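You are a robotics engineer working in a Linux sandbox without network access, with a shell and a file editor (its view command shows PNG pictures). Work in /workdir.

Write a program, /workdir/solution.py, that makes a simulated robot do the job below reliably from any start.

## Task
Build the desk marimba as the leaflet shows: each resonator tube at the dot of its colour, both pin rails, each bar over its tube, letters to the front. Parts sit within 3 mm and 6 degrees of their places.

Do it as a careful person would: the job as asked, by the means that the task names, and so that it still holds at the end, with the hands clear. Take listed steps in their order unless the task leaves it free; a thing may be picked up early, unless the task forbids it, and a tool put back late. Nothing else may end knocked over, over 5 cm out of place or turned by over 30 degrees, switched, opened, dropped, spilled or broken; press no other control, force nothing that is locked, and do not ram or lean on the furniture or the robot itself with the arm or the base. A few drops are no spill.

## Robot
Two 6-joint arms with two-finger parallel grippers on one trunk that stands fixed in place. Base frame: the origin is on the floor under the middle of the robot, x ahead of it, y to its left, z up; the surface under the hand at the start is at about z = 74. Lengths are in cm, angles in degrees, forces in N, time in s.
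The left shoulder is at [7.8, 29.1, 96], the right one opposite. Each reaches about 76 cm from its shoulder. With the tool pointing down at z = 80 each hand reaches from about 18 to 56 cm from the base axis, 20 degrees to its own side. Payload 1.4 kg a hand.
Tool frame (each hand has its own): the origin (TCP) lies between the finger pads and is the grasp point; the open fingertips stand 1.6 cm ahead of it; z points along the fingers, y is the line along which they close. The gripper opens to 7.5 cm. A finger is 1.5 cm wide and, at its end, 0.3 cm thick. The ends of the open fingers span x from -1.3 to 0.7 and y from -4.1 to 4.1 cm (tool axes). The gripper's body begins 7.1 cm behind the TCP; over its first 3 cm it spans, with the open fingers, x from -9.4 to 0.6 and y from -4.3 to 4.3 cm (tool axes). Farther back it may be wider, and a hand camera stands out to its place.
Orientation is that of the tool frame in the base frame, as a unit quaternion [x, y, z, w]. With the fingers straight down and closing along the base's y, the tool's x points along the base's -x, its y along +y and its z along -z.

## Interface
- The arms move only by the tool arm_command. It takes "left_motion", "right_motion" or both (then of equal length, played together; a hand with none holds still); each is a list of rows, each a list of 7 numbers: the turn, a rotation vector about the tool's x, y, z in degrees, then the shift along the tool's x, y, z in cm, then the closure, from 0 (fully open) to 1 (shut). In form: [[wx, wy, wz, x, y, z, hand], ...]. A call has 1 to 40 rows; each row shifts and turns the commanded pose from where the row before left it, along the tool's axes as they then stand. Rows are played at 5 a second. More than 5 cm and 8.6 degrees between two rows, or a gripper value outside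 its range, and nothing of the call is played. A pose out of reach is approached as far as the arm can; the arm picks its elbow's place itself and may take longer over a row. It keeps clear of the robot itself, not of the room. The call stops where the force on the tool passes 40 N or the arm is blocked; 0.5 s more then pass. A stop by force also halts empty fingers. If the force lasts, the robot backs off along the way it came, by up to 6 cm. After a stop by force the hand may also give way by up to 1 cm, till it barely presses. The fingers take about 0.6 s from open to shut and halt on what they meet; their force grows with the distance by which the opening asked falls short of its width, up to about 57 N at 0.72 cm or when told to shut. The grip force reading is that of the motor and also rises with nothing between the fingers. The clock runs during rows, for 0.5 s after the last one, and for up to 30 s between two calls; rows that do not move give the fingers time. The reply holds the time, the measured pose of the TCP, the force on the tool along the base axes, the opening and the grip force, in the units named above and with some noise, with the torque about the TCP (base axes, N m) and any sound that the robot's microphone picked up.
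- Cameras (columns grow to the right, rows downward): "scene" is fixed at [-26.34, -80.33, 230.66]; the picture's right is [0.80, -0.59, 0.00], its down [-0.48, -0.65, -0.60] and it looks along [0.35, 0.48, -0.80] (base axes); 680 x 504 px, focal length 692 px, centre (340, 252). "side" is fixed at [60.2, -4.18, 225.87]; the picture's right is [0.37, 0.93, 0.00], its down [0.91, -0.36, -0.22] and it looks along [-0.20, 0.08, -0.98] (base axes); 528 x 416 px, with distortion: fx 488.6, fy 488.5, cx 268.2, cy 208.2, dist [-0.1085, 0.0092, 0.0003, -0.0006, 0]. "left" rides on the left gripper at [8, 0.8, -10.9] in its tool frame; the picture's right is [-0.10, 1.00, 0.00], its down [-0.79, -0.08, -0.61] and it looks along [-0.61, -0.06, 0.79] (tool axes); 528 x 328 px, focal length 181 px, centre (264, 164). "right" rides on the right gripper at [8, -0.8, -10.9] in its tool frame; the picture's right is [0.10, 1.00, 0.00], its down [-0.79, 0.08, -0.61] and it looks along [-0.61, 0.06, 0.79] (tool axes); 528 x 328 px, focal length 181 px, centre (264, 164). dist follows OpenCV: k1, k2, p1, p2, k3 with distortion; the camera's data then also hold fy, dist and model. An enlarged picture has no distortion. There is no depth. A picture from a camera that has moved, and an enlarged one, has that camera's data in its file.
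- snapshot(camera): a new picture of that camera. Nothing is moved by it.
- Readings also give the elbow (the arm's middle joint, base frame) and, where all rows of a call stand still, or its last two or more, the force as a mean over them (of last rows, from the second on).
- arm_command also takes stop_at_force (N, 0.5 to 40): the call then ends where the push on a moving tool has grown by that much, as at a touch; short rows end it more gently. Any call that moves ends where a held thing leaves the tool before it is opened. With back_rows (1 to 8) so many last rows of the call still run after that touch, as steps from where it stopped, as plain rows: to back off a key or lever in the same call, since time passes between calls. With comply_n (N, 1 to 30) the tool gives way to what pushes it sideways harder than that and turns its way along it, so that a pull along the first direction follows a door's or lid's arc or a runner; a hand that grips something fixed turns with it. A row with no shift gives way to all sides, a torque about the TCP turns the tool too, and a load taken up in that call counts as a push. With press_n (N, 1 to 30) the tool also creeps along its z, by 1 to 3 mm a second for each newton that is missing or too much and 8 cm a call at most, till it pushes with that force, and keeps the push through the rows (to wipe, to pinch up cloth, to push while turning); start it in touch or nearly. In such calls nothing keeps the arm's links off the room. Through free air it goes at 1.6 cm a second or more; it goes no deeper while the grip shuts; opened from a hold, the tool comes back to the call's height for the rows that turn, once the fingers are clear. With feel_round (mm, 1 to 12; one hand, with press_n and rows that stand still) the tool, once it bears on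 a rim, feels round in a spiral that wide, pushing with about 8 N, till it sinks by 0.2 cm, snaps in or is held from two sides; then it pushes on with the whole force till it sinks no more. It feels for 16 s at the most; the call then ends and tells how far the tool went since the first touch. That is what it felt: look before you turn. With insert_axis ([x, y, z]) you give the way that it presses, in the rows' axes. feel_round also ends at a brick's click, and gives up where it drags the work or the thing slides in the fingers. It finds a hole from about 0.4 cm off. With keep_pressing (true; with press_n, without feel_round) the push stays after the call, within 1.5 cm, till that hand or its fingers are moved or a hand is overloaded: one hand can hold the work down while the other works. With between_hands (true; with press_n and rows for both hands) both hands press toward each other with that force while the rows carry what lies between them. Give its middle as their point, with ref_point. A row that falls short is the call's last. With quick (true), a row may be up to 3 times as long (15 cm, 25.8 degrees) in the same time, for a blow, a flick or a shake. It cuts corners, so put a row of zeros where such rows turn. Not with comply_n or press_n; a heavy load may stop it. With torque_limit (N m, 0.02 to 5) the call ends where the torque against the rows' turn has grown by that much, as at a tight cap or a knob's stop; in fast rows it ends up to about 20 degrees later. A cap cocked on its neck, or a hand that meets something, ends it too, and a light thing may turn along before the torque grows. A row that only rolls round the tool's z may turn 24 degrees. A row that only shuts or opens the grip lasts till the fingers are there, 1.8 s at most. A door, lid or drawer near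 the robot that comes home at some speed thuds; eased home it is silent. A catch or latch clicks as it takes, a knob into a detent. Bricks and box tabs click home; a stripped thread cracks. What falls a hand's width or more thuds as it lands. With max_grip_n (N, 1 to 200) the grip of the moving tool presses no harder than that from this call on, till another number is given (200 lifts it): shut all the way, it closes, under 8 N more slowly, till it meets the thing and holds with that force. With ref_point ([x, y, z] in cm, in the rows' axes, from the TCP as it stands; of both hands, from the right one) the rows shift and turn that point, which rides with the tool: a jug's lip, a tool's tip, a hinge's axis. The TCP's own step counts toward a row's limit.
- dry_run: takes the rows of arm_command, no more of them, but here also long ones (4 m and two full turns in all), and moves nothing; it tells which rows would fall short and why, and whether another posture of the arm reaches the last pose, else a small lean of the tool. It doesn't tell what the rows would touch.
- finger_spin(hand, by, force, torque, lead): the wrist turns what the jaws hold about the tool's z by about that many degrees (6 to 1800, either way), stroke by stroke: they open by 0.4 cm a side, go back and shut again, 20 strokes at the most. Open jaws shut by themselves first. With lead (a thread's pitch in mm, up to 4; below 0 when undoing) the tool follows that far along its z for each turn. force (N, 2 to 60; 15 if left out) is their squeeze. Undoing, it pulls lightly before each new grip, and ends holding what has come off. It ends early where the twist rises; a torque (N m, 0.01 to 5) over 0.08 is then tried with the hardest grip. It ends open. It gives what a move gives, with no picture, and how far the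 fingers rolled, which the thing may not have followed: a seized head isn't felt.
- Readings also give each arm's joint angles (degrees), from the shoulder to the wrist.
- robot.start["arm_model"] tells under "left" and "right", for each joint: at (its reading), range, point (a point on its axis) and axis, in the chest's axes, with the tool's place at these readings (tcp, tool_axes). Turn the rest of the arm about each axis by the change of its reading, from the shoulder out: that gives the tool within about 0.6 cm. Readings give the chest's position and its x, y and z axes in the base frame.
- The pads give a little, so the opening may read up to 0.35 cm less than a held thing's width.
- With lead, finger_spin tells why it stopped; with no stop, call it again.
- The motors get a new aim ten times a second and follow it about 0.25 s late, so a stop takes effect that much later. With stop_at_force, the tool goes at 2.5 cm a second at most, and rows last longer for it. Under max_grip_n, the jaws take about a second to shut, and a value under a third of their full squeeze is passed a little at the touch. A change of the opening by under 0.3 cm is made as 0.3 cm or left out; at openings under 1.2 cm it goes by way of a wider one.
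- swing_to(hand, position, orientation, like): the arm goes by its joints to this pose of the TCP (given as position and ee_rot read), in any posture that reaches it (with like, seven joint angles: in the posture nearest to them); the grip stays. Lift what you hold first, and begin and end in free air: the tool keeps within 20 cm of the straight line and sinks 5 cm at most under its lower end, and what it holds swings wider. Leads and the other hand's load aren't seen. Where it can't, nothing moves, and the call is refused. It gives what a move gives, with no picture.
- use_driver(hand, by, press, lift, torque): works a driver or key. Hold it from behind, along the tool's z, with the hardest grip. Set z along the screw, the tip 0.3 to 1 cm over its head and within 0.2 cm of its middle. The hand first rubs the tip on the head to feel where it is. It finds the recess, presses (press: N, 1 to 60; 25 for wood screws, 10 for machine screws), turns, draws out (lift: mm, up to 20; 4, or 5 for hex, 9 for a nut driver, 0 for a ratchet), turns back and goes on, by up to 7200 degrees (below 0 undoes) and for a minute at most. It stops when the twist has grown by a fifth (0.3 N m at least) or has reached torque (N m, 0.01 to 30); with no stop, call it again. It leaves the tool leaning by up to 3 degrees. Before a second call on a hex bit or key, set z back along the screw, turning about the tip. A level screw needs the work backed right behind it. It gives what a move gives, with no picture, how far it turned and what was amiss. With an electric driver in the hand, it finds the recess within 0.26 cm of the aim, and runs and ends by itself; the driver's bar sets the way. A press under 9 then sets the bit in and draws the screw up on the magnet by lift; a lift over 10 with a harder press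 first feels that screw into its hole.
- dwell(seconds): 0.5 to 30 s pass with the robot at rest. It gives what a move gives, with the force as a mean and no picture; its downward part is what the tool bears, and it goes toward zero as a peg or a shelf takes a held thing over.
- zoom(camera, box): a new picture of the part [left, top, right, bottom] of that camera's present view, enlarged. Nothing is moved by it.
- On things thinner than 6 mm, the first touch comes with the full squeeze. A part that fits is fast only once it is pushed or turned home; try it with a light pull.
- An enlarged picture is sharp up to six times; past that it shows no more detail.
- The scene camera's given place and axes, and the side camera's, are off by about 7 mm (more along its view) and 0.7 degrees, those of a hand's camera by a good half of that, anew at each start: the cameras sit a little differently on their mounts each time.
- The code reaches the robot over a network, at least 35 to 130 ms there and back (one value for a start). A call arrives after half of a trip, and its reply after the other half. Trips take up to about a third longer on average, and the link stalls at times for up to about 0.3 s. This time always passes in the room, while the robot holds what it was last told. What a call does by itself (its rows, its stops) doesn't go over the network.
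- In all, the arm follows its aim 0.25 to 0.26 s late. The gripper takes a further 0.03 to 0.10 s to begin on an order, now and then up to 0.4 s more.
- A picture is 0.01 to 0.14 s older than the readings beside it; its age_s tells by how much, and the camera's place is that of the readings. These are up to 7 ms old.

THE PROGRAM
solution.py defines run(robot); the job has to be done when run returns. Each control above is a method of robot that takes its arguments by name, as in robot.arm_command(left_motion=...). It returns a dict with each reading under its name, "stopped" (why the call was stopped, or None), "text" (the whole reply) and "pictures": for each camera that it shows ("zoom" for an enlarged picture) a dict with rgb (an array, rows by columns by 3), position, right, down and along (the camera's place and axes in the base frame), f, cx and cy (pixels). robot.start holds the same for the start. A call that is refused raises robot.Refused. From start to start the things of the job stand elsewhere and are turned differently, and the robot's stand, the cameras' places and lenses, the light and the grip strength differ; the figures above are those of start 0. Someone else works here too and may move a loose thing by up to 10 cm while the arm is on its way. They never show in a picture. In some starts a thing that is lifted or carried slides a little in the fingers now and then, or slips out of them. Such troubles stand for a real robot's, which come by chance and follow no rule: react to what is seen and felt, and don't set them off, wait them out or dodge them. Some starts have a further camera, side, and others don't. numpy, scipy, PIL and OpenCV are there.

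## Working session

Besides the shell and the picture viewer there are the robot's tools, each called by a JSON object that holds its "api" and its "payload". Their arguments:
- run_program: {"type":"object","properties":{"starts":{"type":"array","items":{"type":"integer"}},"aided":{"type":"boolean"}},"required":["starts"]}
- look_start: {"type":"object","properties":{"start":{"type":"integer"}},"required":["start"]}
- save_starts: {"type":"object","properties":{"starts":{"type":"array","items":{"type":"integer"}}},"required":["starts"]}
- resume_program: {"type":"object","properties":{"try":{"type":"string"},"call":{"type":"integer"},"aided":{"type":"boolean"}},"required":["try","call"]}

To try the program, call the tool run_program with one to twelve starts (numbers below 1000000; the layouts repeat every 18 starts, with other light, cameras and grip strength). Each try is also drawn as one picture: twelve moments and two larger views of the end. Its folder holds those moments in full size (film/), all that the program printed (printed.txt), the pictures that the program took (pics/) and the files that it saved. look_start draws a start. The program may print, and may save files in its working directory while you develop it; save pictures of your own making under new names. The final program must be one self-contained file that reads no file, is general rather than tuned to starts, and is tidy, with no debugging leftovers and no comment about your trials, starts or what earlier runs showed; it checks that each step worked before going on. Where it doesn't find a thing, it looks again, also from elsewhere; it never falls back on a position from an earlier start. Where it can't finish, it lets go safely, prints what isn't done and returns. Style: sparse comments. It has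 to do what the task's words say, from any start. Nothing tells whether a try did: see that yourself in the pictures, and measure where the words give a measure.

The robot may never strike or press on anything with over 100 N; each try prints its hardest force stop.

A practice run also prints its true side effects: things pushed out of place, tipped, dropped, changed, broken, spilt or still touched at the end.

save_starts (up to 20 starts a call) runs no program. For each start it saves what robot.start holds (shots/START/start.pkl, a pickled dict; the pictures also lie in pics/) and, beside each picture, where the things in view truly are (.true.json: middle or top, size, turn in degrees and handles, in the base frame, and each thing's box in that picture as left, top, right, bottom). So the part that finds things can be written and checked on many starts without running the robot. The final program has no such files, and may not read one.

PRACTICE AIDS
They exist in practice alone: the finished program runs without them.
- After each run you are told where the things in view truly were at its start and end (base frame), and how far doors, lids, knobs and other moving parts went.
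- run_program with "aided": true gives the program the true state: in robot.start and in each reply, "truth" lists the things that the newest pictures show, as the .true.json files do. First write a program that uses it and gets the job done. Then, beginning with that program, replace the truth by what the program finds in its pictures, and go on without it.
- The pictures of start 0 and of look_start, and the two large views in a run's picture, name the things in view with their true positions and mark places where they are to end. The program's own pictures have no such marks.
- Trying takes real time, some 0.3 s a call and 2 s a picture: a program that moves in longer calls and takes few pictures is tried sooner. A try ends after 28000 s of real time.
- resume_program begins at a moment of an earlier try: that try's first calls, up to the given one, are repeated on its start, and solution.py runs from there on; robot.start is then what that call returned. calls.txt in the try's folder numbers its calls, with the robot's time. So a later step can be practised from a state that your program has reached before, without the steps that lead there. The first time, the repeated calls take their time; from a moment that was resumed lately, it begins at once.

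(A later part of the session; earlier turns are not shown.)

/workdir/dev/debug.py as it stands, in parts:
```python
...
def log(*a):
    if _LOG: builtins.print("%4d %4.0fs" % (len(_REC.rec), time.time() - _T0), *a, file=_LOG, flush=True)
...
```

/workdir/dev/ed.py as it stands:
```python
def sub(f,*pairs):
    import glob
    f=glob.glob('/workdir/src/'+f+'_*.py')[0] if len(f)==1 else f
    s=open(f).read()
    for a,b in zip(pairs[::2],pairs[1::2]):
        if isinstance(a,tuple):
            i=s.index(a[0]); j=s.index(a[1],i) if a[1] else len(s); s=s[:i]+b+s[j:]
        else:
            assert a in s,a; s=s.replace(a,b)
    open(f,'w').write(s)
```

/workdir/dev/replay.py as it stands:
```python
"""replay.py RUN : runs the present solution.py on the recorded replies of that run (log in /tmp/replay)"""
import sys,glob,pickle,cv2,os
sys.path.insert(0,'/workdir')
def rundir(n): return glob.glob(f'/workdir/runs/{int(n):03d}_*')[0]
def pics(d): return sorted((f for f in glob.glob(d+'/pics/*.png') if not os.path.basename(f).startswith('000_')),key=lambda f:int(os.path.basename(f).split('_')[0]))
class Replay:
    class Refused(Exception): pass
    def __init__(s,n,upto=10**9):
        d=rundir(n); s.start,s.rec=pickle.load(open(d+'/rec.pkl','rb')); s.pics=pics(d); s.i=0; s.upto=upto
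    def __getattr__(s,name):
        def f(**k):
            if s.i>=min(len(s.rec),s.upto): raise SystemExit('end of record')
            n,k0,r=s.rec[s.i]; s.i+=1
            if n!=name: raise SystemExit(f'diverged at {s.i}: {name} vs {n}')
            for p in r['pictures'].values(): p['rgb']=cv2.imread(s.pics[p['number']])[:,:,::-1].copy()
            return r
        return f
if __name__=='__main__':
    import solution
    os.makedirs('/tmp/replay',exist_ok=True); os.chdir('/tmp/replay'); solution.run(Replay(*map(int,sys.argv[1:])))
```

{"api": "run_program", "payload": {"starts": [1,12]}}

```text
start 1: the program ran to its end; ended at 1294 s after 1149 calls; force stops 0; side effects: none; picture: runs/010_start1/film.png
truly, at the start (base frame, cm): marimba frame middle [47.0, 4.7, 78.9], turned -93.0 degrees; resonator tube middle [34.9, 47.9, 77.7], turned -92.0 degrees; tone bar middle [45.9, -26.4, 74.7], turned -86.0 degrees; resonator tube middle [22.9, -17.6, 77.2], turned -100.0 degrees; tone bar middle [46.2, 33.7, 74.7], turned -89.0 degrees; resonator tube middle [25.4, 28.5, 76.8], turned -107.0 degrees; tone bar middle [47.2, 41.1, 74.7], turned -90.0 degrees; resonator tube middle [23.8, -41.7, 76.6], turned -65.0 degrees; tone bar middle [44.8, -41.0, 74.7], turned -79.0 degrees; resonator tube middle [30.8, 40.6, 76.3], turned -75.0 degrees; tone bar middle [44.2, -18.5, 74.7], turned -95.0 degrees; resonator tube middle [31.2, -21.3, 76.0], turned -74.0 degrees; tone bar middle [48.3, 48.2, 74.7], turned -87.0 degrees; resonator tube middle [32.7, 28.0, 75.7], turned -100.0 degrees; tone bar middle [44.5, 28.5, 74.7], turned -90.0 degrees; resonator tube middle [26.8, -34.7, 75.6], turned -102.0 degrees
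truly, at the end (base frame, cm): marimba frame middle [47.0, 4.7, 78.9], turned -93.0 degrees; resonator tube middle [47.6, 19.1, 79.1], turned 177.0 degrees; tone bar middle [47.5, 19.2, 84.4], turned -93.0 degrees; resonator tube middle [47.5, 15.0, 79.6], turned -177.0 degrees; tone bar middle [47.3, 15.1, 84.4], turned -93.0 degrees; tone bar middle [47.3, 10.9, 84.4], turned -93.0 degrees; resonator tube middle [47.0, 6.9, 80.1], turned 60.0 degrees; tone bar middle [47.0, 6.9, 84.4], turned -93.0 degrees; resonator tube middle [46.9, 2.8, 80.5], turned -152.0 degrees; tone bar middle [46.9, 2.8, 84.4], turned -93.0 degrees; resonator tube middle [46.7, -1.5, 80.8], turned -32.0 degrees; tone bar middle [46.6, -1.3, 84.4], turned -93.0 degrees; resonator tube middle [46.6, -5.5, 81.0], turned -92.0 degrees; tone bar middle [46.5, -5.4, 84.4], turned -93.0 degrees; resonator tube middle [46.2, -9.7, 81.2], turned -47.0 degrees; tone bar middle [46.2, -9.6, 84.4], turned -93.0 degrees
purple tube: the purple tube has shifted in the fingers
pink tube: the pink tube does not go in
rear rail: the rear rail is not where it was
front rail: the front rail is not where it was
front rail: the front rail is not where it was
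front rail: the front rail is not where it was
front rail: the front rail is not where it was
front rail: no way to take the front rail to its place
purple bar: the frame is not where it was
Not in place: front rail

start 12: the program ran to its end; ended at 1286 s after 1193 calls; force stops 0; side effects: dm bar2 is still touched; picture: runs/010_start12/film.png
truly, at the start (base frame, cm): marimba frame middle [47.9, -0.7, 78.9], turned -87.0 degrees; resonator tube middle [23.9, 36.3, 77.7], turned -86.0 degrees; tone bar middle [45.5, -31.1, 74.7], turned -85.0 degrees; resonator tube middle [23.0, -22.6, 77.2], turned -80.0 degrees; tone bar middle [44.3, 29.7, 74.7], turned -93.0 degrees; resonator tube middle [30.0, 22.8, 76.8], turned -70.0 degrees; tone bar middle [42.7, 35.8, 74.7], turned -91.0 degrees; resonator tube middle [33.4, -44.5, 76.6], turned -70.0 degrees; tone bar middle [47.6, -45.3, 74.7], turned -103.0 degrees; resonator tube middle [32.3, 42.2, 76.3], turned -79.0 degrees; tone bar middle [50.0, -23.3, 74.7], turned -89.0 degrees; resonator tube middle [35.4, -20.7, 76.0], turned -106.0 degrees; tone bar middle [45.9, 43.7, 74.7], turned -86.0 degrees; resonator tube middle [26.7, 29.5, 75.7], turned -114.0 degrees; tone bar middle [48.6, 23.8, 74.7], turned -93.0 degrees; resonator tube middle [30.4, -38.0, 75.6], turned -83.0 degrees
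truly, at the end (base frame, cm): marimba frame middle [47.9, -0.7, 78.9], turned -87.0 degrees; resonator tube middle [47.3, 13.6, 79.1], turned 175.0 degrees; tone bar middle [47.3, 14.0, 83.8], turned -89.0 degrees; resonator tube middle [47.5, 9.6, 79.6], turned -51.0 degrees; tone bar middle [47.6, 9.9, 88.3], turned -87.0 degrees; resonator tube middle [47.6, 5.5, 80.0], turned -79.0 degrees; tone bar middle [42.7, 35.8, 74.7], turned -91.0 degrees; resonator tube middle [47.8, 1.3, 80.1], turned 19.0 degrees; tone bar middle [47.6, -45.3, 74.7], turned -103.0 degrees; resonator tube middle [48.0, -2.8, 80.5], turned 179.0 degrees; tone bar middle [50.0, -23.3, 74.7], turned -89.0 degrees; resonator tube middle [48.2, -6.8, 80.8], turned -102.0 degrees; tone bar middle [45.9, 43.7, 74.7], turned -86.0 degrees; resonator tube middle [48.5, -11.0, 81.0], turned -87.0 degrees; tone bar middle [48.6, 23.8, 74.7], turned -93.0 degrees; resonator tube middle [48.6, -15.1, 81.2], turned 3.0 degrees
orange tube: the orange tube is not where it was
blue tube: the blue tube does not go in
purple tube: the purple tube has shifted in the fingers
purple tube: the purple tube does not go in
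front rail: the front rail is not where it was
front rail: the front rail is not held as it should be
front rail: the front rail is not where it was
front rail: the front rail is not where it was
front rail: the front rail is not where it was
red bar: the red bar is not held as it should be
orange bar: the orange bar is not where it was
orange bar: the frame is not where it was
orange bar: the frame is out of sight
st):
  File "solution.py", line 1367, in run
    _run(_REC)
    ~~~~^^^^^^
  File "solution.py", line 1320, in run
    job.build()
    ~~~~~~~~~^^
  File "solution.py", line 1312, in build
    self.fit_part(part)
    ~~~~~~~~~~~~~^^^^^^
  File "solution.py", line 1305, in fit_part
    self.withdraw(arm)
    ~~~~~~~~~~~~~^^^^^
  File "solution.py", line 1272, in withdraw
    self.put_down(arm, Route(self.desk, self.arms, arm.held).destination(arm, False)[0])
                       ~~~~~~~~~~~~~~~~~~~~~~~~~~~~~~~~~~~~~~~~~~~~~~~~~^^^^^^^^^^^^
  File "solution.py", line 1052, in destination
    raise Setback(f"nowhere to take the {part.name}")
<run_path>.Setback: nowhere to take the orange bar
```

```bash
cd /workdir; tail -qn1 runs/01[01]*/log.txt
```

```text
1149 1328s cpu 196.299365674
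1193 1286s cpu 165.318508714
```

```bash
cd /workdir; python3 - <<'EOF'
exec(open('/workdir/dev/ed.py').read())
sub('/workdir/dev/replay.py',"def rundir(n): return glob.glob(f'/workdir/runs/{int(n):03d}_*')[0]","def rundir(n):\n    a=(str(n)+'_*').split('_'); return glob.glob(f'/workdir/runs/{int(a[0]):03d}_start{a[1]}')[0]","Replay(*map(int,sys.argv[1:]))","Replay(sys.argv[1],*map(int,sys.argv[2:]))")
EOF
cat > dev/lg <<'EOF'
#!/bin/bash
# lg RUN_START from to [width] [pattern]
n=$(printf %03d ${1%_*}); awk -v a=$2 -v b=$3 '$1>=a && $1<=b' /workdir/runs/${n}_start${1#*_}/log.txt | grep -E "${5:-.}" | sed -E 's/^ *([0-9]+) +[0-9]+s +/\1 /; s/ +/ /g; s/\[ /[/g; s/ \]/]/g; s/(-?)0\./\1./g' | cut -c1-${4:-150}
EOF
chmod +x dev/lg; sed -i 's#; s/(-?)0\\./\\1./g#; s/([[ -])0\\./\\1./g#' dev/lg; dev/lg 10_1 0 2000 100 '!!|====.*(ed|ED)$|sits.*\[.?0\.[0-4]' | uniq
```

```text
119 sits red tube [.01 .06 -.13] [-.63 .18 -.08]
119 ===== red tube seated
119 sits orange tube [-23.12 -32.98 -2.29] [-.14 -.14 -.07]
176 sits orange tube [-.02 .14 -.14] [-.7 -. -.03]
176 ===== orange tube seated
176 sits yellow tube [-22.58 17.02 -3.3] [-.18 -.22 1.71]
207 ===== yellow tube seated
207 sits green tube [-21.85 -49.32 -3.83] [.22 -.18 1.04]
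210 sits green tube [37.91 -45.27 -3.85] [.27 .1 1.38]
212 sits green tube [34.12 52.41 -3.86] [-.17 .24 1.48]
267 sits green tube [-.11 .1 -.03] [-.95 -.07 .27]
267 ===== green tube seated
267 sits teal tube [-17.59 35.47 -5.14] [-.4 -.28 3.26]
331 sits teal tube [.01 .04 -.11] [-.38 .4 .17]
331 ===== teal tube seated
331 sits blue tube [-14.67 -20.9 -4.89] [.01 -.36 1.3]
368 sits blue tube [.06 .05 -.07] [-.53 -.28 -.19]
368 ===== blue tube seated
368 sits purple tube [-15.1 31.77 -5.15] [.19 . 3.9]
448 !! purple tube: the purple tube has shifted in the fingers
507 sits purple tube [.02 .07 -.1] [-.28 -.37 -.17]
507 ===== purple tube seated
507 sits pink tube [-17.42 -29.12 -5.98] [.23 -.65 3.62]
572 !! pink tube: the pink tube does not go in
620 ===== pink tube seated
623 !! rear rail: the rear rail is not where it was
666 sits rear rail [-.04 -.24 .36] [.87 -.27 -.1]
671 sits rear rail [.09 .07 .11] [-.84 1.08 .47]
671 ===== rear rail seated
673 !! front rail: the front rail is not where it was
681 !! front rail: the front rail is not where it was
737 sits front rail [.03 .09 .28] [-.83 -1.37 .19]
742 !! front rail: the front rail is not where it was
748 sits front rail [-.03 -.09 .3] [.84 1.64 .24]
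752 !! front rail: the front rail is not where it was
758 sits front rail [.06 .08 .28] [-.8 -.78 .2]
761 !! front rail: no way to take the front rail to its place
761 ===== front rail FAILED
813 sits red bar [-.01 -.18 .25] [.62 .09 -.05]
849 sits red bar [-.04 -.17 .24] [.42 .1 -.38]
849 ===== red bar seated
888 sits orange bar [-.01 -.09 .09] [.51 .09 -.57]
888 ===== orange bar seated
888 sits yellow bar [-30.6 -1.16 -9.8] [.47 -.12 2.44]
918 sits yellow bar [.1 -.1 .11] [.26 .8 .03]
918 ===== yellow bar seated
974 sits green bar [-.09 .02 .16] [-.36 .29 .26]
974 ===== green bar seated
974 sits teal bar [21.39 -1.71 -9.75] [-.28 .25 -1.45]
1011 sits teal bar [-.11 .07 .05] [-.17 .19 -.11]
1011 ===== teal bar seated
1057 sits blue bar [.14 -.09 .09] [-.29 .37 .25]
1057 ===== blue bar seated
1057 sits purple bar [-34.48 -3.16 -9.47] [-.17 .3 2.64]
1069 !! purple bar: the frame is not where it was
1116 sits purple bar [.03 .01 .06] [-.12 .29 .92]
1116 ===== purple bar seated
1116 sits pink bar [22.99 -.57 -10.09] [-.09 .7 3.13]
1148 sits pink bar [.02 -.01 -.04] [-.51 .16 -.19]
1148 ===== pink bar seated
1149 !! Not in place: front rail
```

```bash
cd /workdir; dev/lg 10_1 620 666 170 | grep -v grip; python3 dev/ov.py 10_1 2 1.6 623 650 666 737 1069 448
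```

```text
620 inspect .89/88 frame .92
620 sits pink tube [-. -.06 -.03] [-.78 .05 .12]
620 sits pink tube [-. -.06 -.03] [-.78 .05 .12]
620 ===== pink tube seated
620 ===== rear rail
620 plan rear rail left (30.7 4.8 76.0 y-87 t-10 r0) total 1.9 here .6 seat 1.3
621 travel right (26.0 -38.0 98.0 y-0 t-0 r0) off [.14 -.09 .13] [-18. -6. 112. 71. . -19.]
622 travel left (30.7 4.8 87.4 y-87 t-10 r0) off [-.19 -.13 -.2] [-52. 35. 86. 66. 3. 35.]
623 missed rear rail
623 observe left level [.1 -.02 -.22] | frame .74/210 [.03 -.27 -.05] | front rail .83/182 [.63 -1.75 .3]
623 !! rear rail: the rear rail is not where it was
624 travel left (30.5 4.6 87.4 y-87 t-9 r0) off [.05 .05 .14] [-52. 35. 85. 66. 3. 35.]
625 travel left (26.0 12.0 98.0 y-0 t-0 r0) off [.07 -.18 .04] [-36. 6. 98. 75. -2. -34.]
628 observe left level [.02 .13 -.03] | rear rail .92/598 [.3 -.06 .09] | frame .78/425 [.02 -.36 -.02] | front rail .93/656 [.27 -.18 .04] | purple bar .76/155 [.56 -.55
628 plan rear rail left (30.8 3.9 75.8 y-85 t34 r0) total 2.7 here 1.2 seat 1.5
629 travel left (30.8 3.9 87.4 y-85 t34 r0) off [-.05 .35 .17] [-39. 8. 124. 21. -25. 39.]
630 missed teal bar
630 observe left level [-.2 -.51 .59] | rear rail .70/108 [.3 1.33 .23] | frame .63/243 [.1 -.35 .03] | front rail .83/129 [.11 -.9 .3]
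630 pick 4.0 off [-.47 -1.09 -11.15] [.72 -.86 2.3] change [-.58 -.58 .39] [.47 . .7]
632 missed teal bar
632 observe left level [.14 .46 .07] | rear rail .73/147 [.7 .22 .16] | front rail .89/128 [-.17 -1. .05] | frame .73/205 [-.23 -.21 -.07]
632 pick 1.8 off [-.06 .34 -3.95] [.29 .14 -.09] change [-.27 -.64 .19] [.62 -. .92]
634 missed teal bar
634 observe left level [-.17 -.43 .01] | rear rail .78/227 [.15 .36 .01] | front rail .88/137 [-.26 -.35 -.02]
634 pick 1.5 off [-.03 .08 -1.59] [-.26 -.19 .18] change [-.32 -.59 .22] [.56 . .83]
635 at [-.03 .01 -.03] [. -.9 1.4]
636 gap 1.54 [. -.4 2.9]
638 destination direct -.6 best 1.5
639 travel left (51.7 4.1 89.2 y-95 t34 r0) off [.67 .16 .31] [-23. 54. 47. 65. -34. 68.]
640 observe left level [-.04 .61 .26] | frame .81/125 [-.04 .38 .01] | teal bar .66/35 [.48 -.95 .05]
643 offsets .69/110 [.24 .21 1.99] [.23 -.1 2.12] [.2 -.56 -.5] [2.7 -1.8 -.3]
647 offsets .80/93 [.21 .41 1.32] [.2 .34 1.69] [.61 .58 -.1] [-4.9 1.2 -1.4]
651 offsets .72/92 [.01 .36 1.13] [.01 .52 1.12] [-.01 .9 .27] [-3.8 1.3 -1.6]
655 offsets .72/85 [-.15 -.37 .03] [-.14 -.13 -.06] [-.14 -.47 .39] [4.9 -1.9 .8]
659 offsets .72/81 [-.06 .05 .32] [-.06 -. .34] [.04 -.2 -.08] [1.2 . -.4]
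661 offsets .76/70 [-.07 -.01 -.97] [-.08 -.1 -1.02] [-.07 -.05 -.14] [5.2 -.8 -1.7]
663 offsets .74/53 [-.06 -.03 -1.29] [-.06 -.09 -1.16] [.22 -.36 -.09] [1.4 .7 .6]
666 inspect .76/224 frame .62
666 sits rear rail [-.04 -.24 .36] [.87 -.27 -.1]Traceback (most recent call last):
  File "/workdir/dev/ov.py", line 18, in <module>
    for vi in ([int(a[2])] if a[2] else range(len(fs[0]['views']))):
                                                  ~~^^^
IndexError: list index out of range
```

```bash
cd /workdir && ls && wc -l src/*.py dev/* && cat src/a_geometry.py src/b_parts.py
```

```text
dev
pics
runs
shots
solution.py
src
start0
    90 src/a_geometry.py
   113 src/b_parts.py
   310 src/c_vision.py
    84 src/d_kinematics.py
   161 src/e_arm.py
   173 src/f_desk.py
   124 src/g_plan.py
   267 src/h_job.py
    33 dev/base0.py
   117 dev/boot.py
     9 dev/build.py
   311 dev/c_vision_old.py
    53 dev/cal.py
    41 dev/d_kin_old.py
    50 dev/debug.py
    10 dev/ed.py
     3 dev/lg
    12 dev/mont.py
    29 dev/ov.py
    21 dev/replay.py
  2011 total
"""Builds the desk marimba: tubes, then pin rails, then bars.

Parts are found by fitting 3-D models to the hand cameras' pictures. A held part and the frame
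are fitted in the same pictures, so their relative pose does not depend on the arm's readings.
"""
import itertools
from collections import namedtuple
from functools import cached_property

import cv2
import numpy as np
from scipy.spatial.transform import Rotation

# ---------------------------------------------------------------- rigid poses

UP = np.array([0.0, 0.0, 1.0])


def rigid(rot=np.eye(3), at=(0, 0, 0)):
    pose = np.eye(4)
    pose[:3, :3], pose[:3, 3] = rot, at
    return pose


def turn(*degrees):
    return Rotation.from_rotvec(np.ravel(degrees), degrees=True).as_matrix()


def turn_of(rot):
    return Rotation.from_matrix(rot[:3, :3]).as_rotvec(degrees=True)


def planar(x, y, z, yaw=0.0):
    return rigid(turn(0, 0, yaw), (x, y, z))


def inverse(pose):
    return rigid(pose[:3, :3].T, -pose[:3, :3].T @ pose[:3, 3])


def apply(pose, points):
    return np.asarray(points, float) @ pose[:3, :3].T + pose[:3, 3]


def shifted(pose, by):
    return rigid(pose[:3, :3], pose[:3, 3] + by)


def raised(pose, by):
    return shifted(pose, by * UP)


def turned(pose, rot, about):
    return rigid(rot @ pose[:3, :3], rot @ (pose[:3, 3] - about) + about)


def blend(a, b, share):
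    rot = a[:3, :3] @ turn(share * turn_of(a[:3, :3].T @ b[:3, :3]))
    return rigid(rot, a[:3, 3] + share * (b[:3, 3] - a[:3, 3]))


def norm(v):
    return np.linalg.norm(v, axis=-1)


def unit(v):
    return v / np.maximum(norm(v), 1e-9)[..., None]


def wrap(degrees):
    return (degrees + 180) % 360 - 180


def heading(v):
    return np.degrees(np.arctan2(v[1], v[0]))


def lean(pose):
    return np.degrees(np.arccos(np.clip(pose[2, 2], -1, 1)))


def ring(x, y, z, radius, count):
    a = (np.arange(count) + 0.5) * 2 * np.pi / count
    return np.stack([x + radius * np.cos(a), y + radius * np.sin(a), np.full(count, float(z))], 1)


def grid(xs, ys, zs):
    return np.array(list(itertools.product(xs, ys, zs)), float)


# ---------------------------------------------------------------- the kit

TABLE = 74.0
COLOURS = ("red", "orange", "yellow", "green", "teal", "blue", "purple", "pink")
GREY, BLACK, WOOD, ROSE, FELT, BRASS, METAL, BORE = range(8, 16)

# Per material: red share, blue share and log brightness against the table, then their spreads.
SHADES = np.array([
    (0.660, 0.155, -0.80, 0.045, 0.030, 0.35), (0.580, 0.105, -0.47, 0.040, 0.030, 0.35),
    (0.488, 0.096, -0.27, 0.030, 0.030, 0.35), (0.230, 0.230, -0.82, 0.040, 0.030, 0.35),
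    (0.135, 0.432, -0.63, 0.040, 0.030, 0.35), (0.155, 0.570, -0.73, 0.040, 0.040, 0.35),
    (0.330, 0.480, -0.65, 0.030, 0.030, 0.35), (0.440, 0.330, -0.20, 0.030, 0.025, 0.35),
    (0.333, 0.333, -0.03, 0.015, 0.025, 0.45), (0.326, 0.338, -1.51, 0.020, 0.025, 0.35),
    (0.440, 0.220, -0.42, 0.035, 0.030, 0.35), (0.490, 0.220, -1.15, 0.040, 0.030, 0.35),
    (0.220, 0.332, -1.08, 0.040, 0.030, 0.35), (0.500, 0.125, -0.88, 0.040, 0.035, 0.35),
    (0.333, 0.333, -0.45, 0.020, 0.025, 0.80), (0.458, 0.231, -1.81, 0.070, 0.050, 0.50),
], np.float32)
CONTRAST = ~np.eye(len(SHADES), dtype=bool)
CONTRAST[[GREY, METAL, WOOD, BRASS], [METAL, GREY, BRASS, WOOD]] = False

STATIONS = (np.arange(8) - 3.5) * 4.1
PLATE_TOP, BOARD_TOP, DOWEL_TOP, DOWEL_X = 7.4, 8.0, 9.8, 17.58
COLLAR, FELT_TOP, PIN_TOP = 1.42, 1.62, 4.2

Solid = namedtuple("Solid", "material x y half low high round holes lining")


def box(material, x, y, width, depth, low, high, holes=(), lining=BORE):
    return Solid(material, x, y, (width / 2, depth / 2), low, high, False, holes, lining)


def rod(material, x, y, radius, low, high, holes=()):
    return Solid(material, x, y, (radius, radius), low, high, True, holes, METAL)


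def corners_of(solids):
    return np.vstack([grid((s.x - s.half[0], s.x + s.half[0]), (s.y - s.half[1], s.y + s.half[1]),
                           (s.low, s.high)) for s in solids])


class Body:
    """A piece of the kit; pose is where it was last seen. Fingers close along its own x.

    A part's seat is its place on the frame, entry the height over the seat at which it meets
    its hole or pins, feet the points that must then line up, and spins the turns that leave it alike.
    """
    spins, sweep = (0,), 360

    def __init__(self, name, key, solids):
        self.name, self.key, self.solids = name, key, solids
        self.low, self.high = corners_of(solids).min(0), corners_of(solids).max(0)
        self.shell = grid(*(np.linspace(a, b, 2 + int((b - a) / 2.5)) for a, b in zip(self.low, self.high)))
        self.pose, self.seated, self.tumbles = None, False, []

    @property
    def centre(self):
        return apply(self.pose, (self.low + self.high) / 2)


class Frame(Body):
    def __init__(self):
        solids = [box(BLACK, 0, 0, 33.45, 6.8, PLATE_TOP - 0.5, PLATE_TOP,
                      [(x, 0, 1.58) for x in STATIONS], BLACK)]
        solids += [rod(k, x, -2.6, 0.56, PLATE_TOP, PLATE_TOP + 0.06) for k, x in enumerate(STATIONS)]
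        solids += [box(WOOD, 0, y, 33.45, 0.93, 0.85, 3.15) for y in (-4.02, 4.02)]
        for x, depth, dowel in ((-DOWEL_X, 15.1, 5.81), (DOWEL_X, 11.8, 4.14)):
            solids.append(box(WOOD, x, 0, 1.73, depth, 0.4, BOARD_TOP))
            solids += [rod(METAL, x, y, 0.3, BOARD_TOP, DOWEL_TOP - 0.2) for y in (-dowel, dowel)]
        super().__init__("frame", WOOD, solids)


class Tube(Body):
    spins, sweep, width = range(0, 360, 15), 0, 3.6
    feet, play = np.zeros((1, 3)), 0.08

    def __init__(self, k):
        height = (7.35, 6.5, 5.7, 5.3, 4.6, 4.0, 3.5, 3.3)[k]
        neck, bore = height - COLLAR, [(0, 0, 1.38)]
        super().__init__(f"{COLOURS[k]} tube", k, [rod(k, 0, 0, 1.745, height - 0.09, height, bore),
                                                   rod(k, 0, 0, 1.8, neck, height - 0.09, bore),
                                                   rod(METAL, 0, 0, 1.5, 0, neck)])
        self.seat, self.entry = planar(STATIONS[k], 0, PLATE_TOP - neck), neck
        self.holds = [(0.0, height - 0.85)]
        self.tumbles = [rigid(turn(87, 0, 0), (0, 0, 1.5))]


class Rail(Body):
    spins, sweep, width = (0, 180), 180, 1.55
    feet, play = grid([0], (-DOWEL_X, DOWEL_X), [0]), 0.1

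    def __init__(self, side):
        solids = [box(WOOD, 0, 0, 1.55, 36.9, 0, 1.42, [(0, y, 0.33) for y in self.feet[:, 1]]),
                  box(FELT, 0, 0, 1.16, 32.7, 1.42, FELT_TOP)]
        solids += [rod(BRASS, 0, y, 0.19, FELT_TOP, PIN_TOP - 0.3) for y in STATIONS]
        super().__init__("rear rail" if side > 0 else "front rail", FELT, solids)
        self.seat, self.entry = planar(0, side * 4.975, BOARD_TOP, 90 - side * 2.71), DOWEL_TOP - BOARD_TOP
        self.holds = [(k * 4.1, 0.9) for k in range(-2, 3)]
        self.tumbles = [rigid(turn(0, a, 0), (0, 0, 0.79)) for a in (-90, 90)]


class Bar(Body):
    width, play = 3.4, 0.12

    def __init__(self, k):
        length = 20.5 - 0.7 * k
        self.feet = grid([0], (-0.276 * length, 0.276 * length), [0])
        super().__init__(f"{COLOURS[k]} bar", k, [
            box(ROSE, 0, 0, 3.4, length, 0, 1.5, [(0, y, 0.3) for y in self.feet[:, 1]]),
            rod(k, 0, 1.7 - length / 2, 1.07, 1.5, 1.51)])
        self.seat, self.entry = planar(STATIONS[k], 0, BOARD_TOP + FELT_TOP), PIN_TOP - FELT_TOP
        self.holds = [(y, 0.95) for y in (-2.5, 0.0, 2.5)]
```

```bash
cd /workdir && cat src/c_vision.py src/d_kinematics.py
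```

```text
# ---------------------------------------------------------------- seeing


def cast(solid, origin, rays):
    """Depth at which each ray meets the solid, inf where it misses."""
    o = origin - (solid.x, solid.y, 0)
    rays = np.where(np.abs(rays) < 1e-9, 1e-9, rays)
    a, b = (solid.low - o[2]) / rays[:, 2], (solid.high - o[2]) / rays[:, 2]
    near, far = np.minimum(a, b), np.maximum(a, b)
    if solid.round:
        square, middle = (rays[:, :2] ** 2).sum(1), -rays[:, :2] @ o[:2]
        gap = middle ** 2 - square * (o[:2] @ o[:2] - solid.half[0] ** 2)
        root = np.sqrt(np.maximum(gap, 0))
        near = np.maximum(near, (middle - root) / square)
        far = np.minimum(far, (middle + root) / square)
    else:
        for i in (0, 1):
            a, b = (-solid.half[i] - o[i]) / rays[:, i], (solid.half[i] - o[i]) / rays[:, i]
            near, far = np.maximum(near, np.minimum(a, b)), np.minimum(far, np.maximum(a, b))
    hit = (near < far) & (near > 0)
    in_hole = np.zeros(len(rays), bool)
    for x, y, radius in solid.holes:
        enters = norm(o[:2] + near[:, None] * rays[:, :2] - (x, y)) < radius
        leaves = norm(o[:2] + far[:, None] * rays[:, :2] - (x, y)) < radius
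        hit &= ~(enters & leaves)
        in_hole |= enters
    return np.where(hit, near, np.inf), in_hole


def outline(solid, eye, step):
    """Points and tangents along the solid's edges as seen from the eye."""
    points, tangents = [], []

    def line(a, b):
        a, b = np.array(a, float), np.array(b, float)
        count = int(norm(b - a) / step + 0.5)
        if count:
            points.append(a + np.outer((np.arange(count) + 0.5) / count, b - a))
            tangents.append(np.tile(unit(b - a), (count, 1)))

    def circle(x, y, z, radius):
        rim = ring(x, y, z, radius, max(14, int(2 * np.pi * radius / step)))
        points.append(rim)
        tangents.append(np.cross(UP, rim - (x, y, z)) / radius)

    levels = (solid.high, solid.low) if solid.high - solid.low > 0.1 else (solid.high,)
    if solid.round:
        radius = solid.half[0]
        for z in levels if radius > 0.35 else ():
            circle(0, 0, z, radius)
        to_eye = eye[:2] - (solid.x, solid.y)
        if norm(to_eye) > radius:
            for side in (-1, 1):
                a = np.radians(heading(to_eye)) + side * np.arccos(radius / norm(to_eye))
                x, y = radius * np.cos(a), radius * np.sin(a)
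                line((x, y, solid.low), (x, y, solid.high))
    else:
        corners = np.array([(-1, -1), (1, -1), (1, 1), (-1, 1)]) * solid.half
        for a, b in zip(corners, np.roll(corners, 1, 0)):
            line((*a, solid.low), (*a, solid.high))
            for z in levels:
                line((*a, z), (*b, z))
    for (x, y, radius), z in itertools.product(solid.holes, levels):
        circle(x, y, z, radius)
    if not points:
        return np.zeros((0, 3)), np.zeros((0, 3))
    return np.vstack(points) + (solid.x, solid.y, 0), np.vstack(tangents)


def shade(rgb):
    """Red share, blue share and log brightness of white-balanced colours."""
    rgb = rgb + 0.03
    total = rgb.sum(-1)
    return np.stack([rgb[..., 0] / total, rgb[..., 2] / total, np.log(total / 3)], -1)


def likeness(shades, material):
    off = (shades - SHADES[material, :3]) / SHADES[material, 3:]
    return np.square(np.square(1 / (1 + np.einsum("...i,...i", off, off) / 6)))


def material_shares(rgb):
    shades = shade(rgb)
    like = np.stack([likeness(shades, m) for m in range(len(SHADES))])
    return like / (like.sum(0) + 1e-4)


class View:
    """One picture, with the camera's pose in the base frame."""

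    def __init__(self, picture, pose, white, hidden=()):
        self.rgb = picture["rgb"].astype(np.float32) / np.asarray(white, np.float32)
        self.f, self.centre = picture["f"], np.array([picture["cx"], picture["cy"]])
        self.size = np.array(self.rgb.shape[1::-1])
        self.pose = pose
        self.free = np.ones(self.rgb.shape[:2], np.uint8)
        for corners in hidden:
            hull = cv2.convexHull(np.clip(self.project(corners), -1e4, 1e4).astype(np.int32))
            cv2.fillConvexPoly(self.free, hull, 0)
        self.free[[0, 1, -2, -1]] = 0
        self.free[:, [0, 1, -2, -1]] = 0
        self._shares = None

    def project(self, points):
        q = (points - self.pose[:3, 3]) @ self.pose[:3, :3]
        return self.centre + self.f * q[..., :2] / np.maximum(q[..., 2:], 0.05)

    def rays(self, pixels):
        flat = (pixels - self.centre) / self.f
        return np.c_[flat, np.ones(len(flat))] @ self.pose[:3, :3].T

    def at_height(self, pixels, z):
        rays = self.rays(pixels)
        depth = (z - self.pose[2, 3]) / np.minimum(rays[:, 2], -1e-3)
        return self.pose[:3, 3] + rays * depth[:, None]

    def cells(self, pixels):
        cell = np.clip(pixels, 0, self.size - 1).astype(int)
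        return cell[..., 1], cell[..., 0]

    def sees(self, pixels):
        return self.free[self.cells(pixels)] > 0

    def colours(self, pixels):
        pixels = (pixels - 0.5).astype(np.float32)
        return cv2.remap(self.rgb, pixels[..., 0], pixels[..., 1], cv2.INTER_LINEAR,
                         borderMode=cv2.BORDER_REPLICATE)

    @property
    def shares(self):
        """For each material, how likely each pixel shows it."""
        if self._shares is None:
            self._shares = material_shares(cv2.GaussianBlur(self.rgb, (0, 0), 0.7))
        return self._shares


def visible_edges(view, bodies, others, step):
    """Edge points of the bodies that part two materials, with the materials on either side.

    Bodies and others are lists of (solids, pose); others only hide or back the edges.
    """
    eye = view.pose[:3, 3]
    points, tangents, owners, index = [], [], [], 0
    for solids, pose in bodies:
        local = apply(inverse(pose), eye)
        for solid in solids:
            p, t = outline(solid, local, step)
            points.append(apply(pose, p))
            tangents.append(t @ pose[:3, :3].T)
            owners.append(np.full(len(p), index))
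            index += 1
    points, tangents, owners = np.vstack(points), np.vstack(tangents), np.concatenate(owners)
    keep = view.sees(view.project(points))
    points, tangents, owners = points[keep], tangents[keep], owners[keep]
    pixels = view.project(points)
    normals = unit(view.project(points + 0.01 * tangents) - pixels)[:, ::-1] * (1, -1)
    rays = view.rays(np.vstack([pixels + s * normals for s in (-2.0, -0.3, 0.3, 2.0)]))
    depth, material = np.full(len(rays), np.inf), np.full(len(rays), GREY)
    owner, index = np.full(len(rays), -1), 0
    for solids, pose in list(bodies) + list(others):
        local, local_rays = apply(inverse(pose), eye), rays @ pose[:3, :3]
        for solid in solids:
            d, in_hole = cast(solid, local, local_rays)
            nearer = d < depth
            depth[nearer] = d[nearer]
            material[nearer] = np.where(in_hole[nearer], solid.lining, solid.material)
            owner[nearer] = np.where(in_hole[nearer], -1, index)
            index += 1
    depth, material, owner = depth.reshape(4, -1), material.reshape(4, -1), owner.reshape(4, -1)
    flip = owner[1] != owners
    normals[flip] *= -1
    for table in (depth, material, owner):
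        table[:, flip] = table[::-1, flip]
    own_depth = (points - eye) @ view.pose[:3, 2]
    keep = ((owner[1] == owners) & (material[0] == material[1]) & (material[2] == material[3])
            & CONTRAST[material[1], material[2]]
            & (depth[1] > own_depth - 0.6) & (depth[2] > own_depth - 0.3))
    return points[keep], normals[keep], material[1, keep], material[2, keep]


def match_edges(view, points, normals, inner, outer, reach):
    """Offset along each normal, in pixels, of the matching edge, and how sure the match is."""
    pixels = view.project(points)
    steps = np.arange(-reach - 3, reach + 4.0)
    line = pixels[:, None] + steps[:, None] * normals[:, None]
    along = (normals[:, ::-1] * (1, -1))[:, None]
    rgb = (view.colours(line - along) + view.colours(line) + view.colours(line + along)) / 3
    shades = shade(rgb)
    own, other = likeness(shades, inner[:, None]), likeness(shades, outer[:, None])
    inside = own / (own + other + 0.003)
    outside = (other + 0.001) / (own + other + 0.003)
    slope = norm(rgb[:, 2:] - rgb[:, :-2])
    contrast = slope / (norm(rgb[:, 2:] + rgb[:, :-2]) / 2 + 0.1)
    left, mid, right = slope[:, 1:-3], slope[:, 2:-2], slope[:, 3:-1]
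    seen = view.sees(line)
    sure = (np.maximum(inside[:, 1:-5], inside[:, :-6]) * np.maximum(outside[:, 5:-1], outside[:, 6:])
            * np.tanh(contrast[:, 2:-2] / 0.2) * ((mid >= left) & (mid > right))
            * (seen[:, :-6] & seen[:, 6:]))
    best = np.argmax(sure * np.exp(-0.7 * (steps[3:-3] / reach) ** 2), 1)
    at = np.arange(len(best)), best
    fine = 0.5 * (right[at] - left[at]) / np.maximum(2 * mid[at] - left[at] - right[at], 1e-6)
    return steps[3:-3][best] + np.clip(fine, -0.5, 0.5), sure[at]


Fit = namedtuple("Fit", "pose quality count spread")


def fit(views, bodies, pose, loose, others, search, step):
    """Refines the pose of rigidly joined bodies by their edges.

    loose gives the doubt in the starting pose about (degrees) and along (cm) its own axes.
    Quality is the share of the expected edges that was found in place, and is low as well
    if those are missing that fix the body in some one direction. Spread is the covariance.
    """
    start = pose
    axes = np.kron(np.eye(2), pose[:3, :3]) / loose
    weight = axes @ axes.T
    for span in [s for s in (search, search, search / 2, search / 4) if s > 0.2] + [0.2, 0.15]:
        placed, edges = [(solids, pose @ at) for solids, at in bodies], []
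        for view in views:
            points, normals, inner, outer = visible_edges(view, placed, others, step)
            if len(points):
                scale = view.f / np.median((points - view.pose[:3, 3]) @ view.pose[:3, 2])
                reach = int(np.clip(span * scale, 3, 45))
                offset, sure = match_edges(view, points, normals, inner, outer, reach)
                target = view.project(points) + offset[:, None] * normals
                edges.append((view, apply(inverse(pose), points), normals, target, sure * (sure > 0.12), reach))
        if sum(np.count_nonzero(edge[4]) for edge in edges) < 8:
            return Fit(pose, 0.0, 0, None)
        for tighten in (0.6, 0.4, 0.25, 0.15, 0.15):
            drift = np.r_[turn_of(pose[:3, :3] @ start[:3, :3].T), pose[:3, 3] - start[:3, 3]]
            lhs, rhs, pulls, close = weight.copy(), -weight @ drift, [], []
            for view, local, normals, target, sure, reach in edges:
                points = apply(pose, local)
                error = ((target - view.project(points)) * normals).sum(1)
                q = (points - view.pose[:3, 3]) @ view.pose[:3, :3]
                pull = np.c_[normals, -(normals * q[:, :2]).sum(1) / q[:, 2]] * (view.f / q[:, 2:])
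                pull = pull @ view.pose[:3, :3].T
                rows = np.c_[np.radians(np.cross(points - pose[:3, 3], pull)), pull]
                spread = max(0.6, tighten * reach)
                w = sure / (1 + (error / spread) ** 2) ** 1.5 / (1 + spread ** 2)
                lhs += rows.T @ (rows * w[:, None])
                rhs += rows.T @ (w * error)
                pulls.append(unit(pull))
                close.append((sure > 0) & (np.abs(error) < np.maximum(1.0, 0.07 * view.f / q[:, 2])))
            change = np.linalg.solve(lhs, rhs)
            pose = rigid(turn(change[:3]) @ pose[:3, :3], pose[:3, 3] + change[3:])
    pulls, close = np.vstack(pulls), np.concatenate(close)
    shares = np.linalg.solve(pulls.T @ pulls + 2 * np.eye(3), pulls[close].T @ pulls[close] + np.eye(3))
    return Fit(pose, min(close.mean(), 1.4 * np.linalg.eigvals(shares).real.min()), len(close), np.linalg.inv(lhs))


def probes(solids, rest):
    """Points on top of a resting body, by material, and points just beside it."""
    corners = apply(rest, corners_of(solids))
    low, high = corners.min(0) - 1.5, corners.max(0) + 1.5
    xs, ys = np.arange(low[0], high[0], 0.2), np.arange(low[1], high[1], 0.2)
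    eye = 2000 * UP
    rays = unit(grid(xs, ys, [0]) - eye)
    depth, material = np.full(len(rays), np.inf), np.full(len(rays), GREY)
    for solid in solids:
        d, in_hole = cast(solid, apply(inverse(rest), eye), rays @ rest[:3, :3])
        material[d < depth] = np.where(in_hole, solid.lining, solid.material)[d < depth]
        depth = np.minimum(depth, d)
    plain = np.isin(material, (GREY, METAL))
    points = eye + rays * np.where(plain, np.median(depth[~plain]), depth)[:, None]
    away = cv2.distanceTransform(plain.reshape(len(xs), -1).astype(np.uint8), cv2.DIST_L2, 3).ravel()
    rng = np.random.default_rng(0)
    groups = {m: rng.permutation(points[material == m])[:int(2 * np.sqrt((material == m).sum()))]
              for m in np.unique(material) if m not in (GREY, METAL, BORE, BRASS)}
    return groups, rng.permutation(points[(away > 3) & (away < 6)])[:40]


def candidates(view, solids, rest, key, sweep, allowed, most=3):
    """Likely poses of a body that lies as in rest, but anywhere and turned by up to sweep."""
    groups, beside = probes(solids, rest)
    if key not in groups:
        return []
    anchor = groups[key][np.argmin(norm(groups[key] - groups[key].mean(0)))]
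    seeds = view.at_height(np.argwhere((view.shares[key] > 0.4) & (view.free > 0))[:, ::-1] + 0.5, anchor[2])
    seeds = seeds[allowed(seeds)]
    for cell in (0.3, 0.5, 0.8, 1.2, 2.0):
        seeds = seeds[np.unique(np.round(seeds[:, :2] / cell), axis=0, return_index=True)[1]]
        if len(seeds) * max(sweep, 10) < 1.2e5:
            break
    if not len(seeds):
        return []
    own = view.shares[list(groups)].sum(0)
    tests = [(points, view.shares[m], np.sqrt(len(points))) for m, points in groups.items()]
    tests.append((beside, 1 - own, 5.0))
    yaws = np.arange(0, max(sweep, 0.1), np.degrees(0.5 / norm(beside - anchor).max()))
    scores = np.zeros((len(yaws), len(seeds)))
    for score, yaw in zip(scores, yaws):
        rot = turn(0, 0, yaw)
        for points, share, weight in tests:
            cells = view.cells(view.project(seeds[:, None] + (points - anchor) @ rot.T))
            score += weight * np.log(np.where(view.free[cells], share[cells], 0.3).mean(1) + 0.05)
    scores = np.exp(scores / sum(t[2] for t in tests))
    poses = []
    for flat in np.argsort(-scores, axis=None)[:3000]:
        i, j = np.unravel_index(flat, scores.shape)
        if scores[i, j] < 0.35 or len(poses) == most:
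            break
        rot = turn(0, 0, yaws[i])
        pose = rigid(rot, seeds[j] - rot @ anchor) @ rest
        if all(norm(pose[:3, 3] - p[:3, 3]) > 2.5 for p in poses):
            poses.append(pose)
    return poses


# ---------------------------------------------------------------- the arms' geometry

HANDS = ("left", "right")
SIDE = {"left": 1, "right": -1}
UPPER_ARM, FOREARM, WRIST_LINK, ELBOW_STRAIGHT = 26.4, 25.23, 7.4, 13.77
WRIST = np.array([-4.4, 0, -16.63])
CAMERA_BLOCK = np.array([8.8, 0, -12.3])
ARM_BASE = {hand: np.array([6.0, 30.0 * SIDE[hand], 96.0]) for hand in HANDS}
DOWNWARD = np.diag([-1.0, 1.0, -1.0])
FULL_GAP = 7.5


def pointing(yaw, tilt=0.0, roll=0.0):
    """Tool axes with the fingers down, tipped away from the hand's camera by tilt."""
    return Rotation.from_euler("ZXY", [yaw, roll, -tilt], degrees=True).as_matrix() @ DOWNWARD


def joint_angles(hand, poses):
    """Swing, shoulder, elbow, wrist pitch, wrist yaw and roll for tool poses (..., 4, 4)."""
    x, y, z = (poses[..., :3, i] for i in range(3))
    wrist = poses[..., :3, 3] + poses[..., :3, :3] @ WRIST - ARM_BASE[hand]
    out = unit(wrist * (1, 1, 0))
    pitch = np.arctan2((z * out).sum(-1), z[..., 2]) % (2 * np.pi)
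    r = (wrist * out).sum(-1) - 2.0 - WRIST_LINK * np.sin(pitch)
    h = wrist[..., 2] - WRIST_LINK * np.cos(pitch)
    cosine = (r * r + h * h - UPPER_ARM ** 2 - FOREARM ** 2) / (2 * UPPER_ARM * FOREARM)
    bend = np.arccos(np.clip(cosine, -1, 1))
    shoulder = np.arctan2(r, h) - np.arctan2(FOREARM * np.sin(bend), UPPER_ARM + FOREARM * np.cos(bend))
    elbow = bend + np.radians(ELBOW_STRAIGHT)
    hinge = -np.cos(pitch)[..., None] * out + np.sin(pitch)[..., None] * UP
    return np.degrees(np.stack([
        np.arctan2(out[..., 1], out[..., 0]), shoulder, elbow - np.maximum(cosine - 1, 0),
        pitch - shoulder - elbow, np.arcsin(np.clip((z * np.cross(UP, out)).sum(-1), -1, 1)),
        np.arctan2((hinge * y).sum(-1), -(hinge * x).sum(-1))], -1))


def reach_margin(hand, poses):
    """Degrees that the tightest joint has left, or their like in stretch; below zero is out of reach."""
    q = joint_angles(hand, poses)
    joints = np.minimum(q - (-120, -40, 0, -88, -70, -118), (120, 118, 168, 88, 70, 118) - q).min(-1)
    slack = (UPPER_ARM + FOREARM) * (1 - np.cos(np.radians(q[..., 2] - ELBOW_STRAIGHT) / 2)) - 0.3
    camera = poses[..., :2, 3] + poses[..., :2, :3] @ CAMERA_BLOCK
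    return np.minimum(joints, 5 * np.minimum(slack, norm(camera - ARM_BASE[hand][:2]) - 9))


def within_reach(hand, pose):
    """The pose, moved toward or away from the arm's base as little as is needed to reach it."""
    out = unit((pose[:3, 3] - ARM_BASE[hand]) * (1, 1, 0))
    shifts = np.arange(-25, 15, 0.25)
    poses = np.array([shifted(pose, s * out) for s in shifts])
    return poses[np.argmax(np.minimum(reach_margin(hand, poses), 2) - 0.01 * np.abs(shifts))]


def crossing(hand, start, end):
    """Poses along a straight way on which the wrist turns within its range."""
    angles = []
    for pose in (start, end):
        yaw, roll, tilt = Rotation.from_matrix(pose[:3, :3] @ DOWNWARD).as_euler("ZXY", degrees=True)
        angles.append(np.array([wrap(yaw - heading(pose[:3, 3] - ARM_BASE[hand])), -tilt, roll]))
    count = 2 + int(max(norm(end[:3, 3] - start[:3, 3]) / 3, norm(angles[1] - angles[0]) / 6))
    return [within_reach(hand, rigid(pointing(yaw + heading(at - ARM_BASE[hand]), tilt, roll), at))
            for at, (yaw, tilt, roll) in zip(np.linspace(start[:3, 3], end[:3, 3], count),
                                             np.linspace(*angles, count))]


def finger(side, gap, faces=(0, 1)):
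    """Points on a finger's inner (0) and outer (1) face, in the tool frame."""
    levels = (-7.0, -5.5, -4.0, -2.0, 0.0, 1.5)
    points = []
    for z in (1.5, 1.0, 0.5, *range(0, -8, -1)):
        back = np.interp(z, levels, (-9.5, -8.4, -5.0, -3.0, -1.5, -0.6))
        thickness = np.interp(z, levels, (2.3, 2.3, 1.6, 0.9, 0.6, 0.3))
        points.append(grid(np.linspace(back, 0.6, 5), [side * (gap / 2 + f * thickness) for f in faces], [z]))
    return np.vstack(points)


def gripper(gap):
    """Points on the outside of the hand, in the tool frame."""
    return np.vstack([finger(-1, gap, [1]), finger(1, gap, [1]),
                      grid(np.linspace(-9.4, 0.6, 4), np.linspace(-4.3, 4.3, 4), [-7.1]),
                      grid((-9.4, 0.6), (-4.3, 4.3), [-9]), ring(-4.4, 0, -14, 5, 6),
                      CAMERA_BLOCK + grid((-1.4, 1.4), (-2, 2), (-1.4, 1.4)), [(4, 0, -11)]])
```

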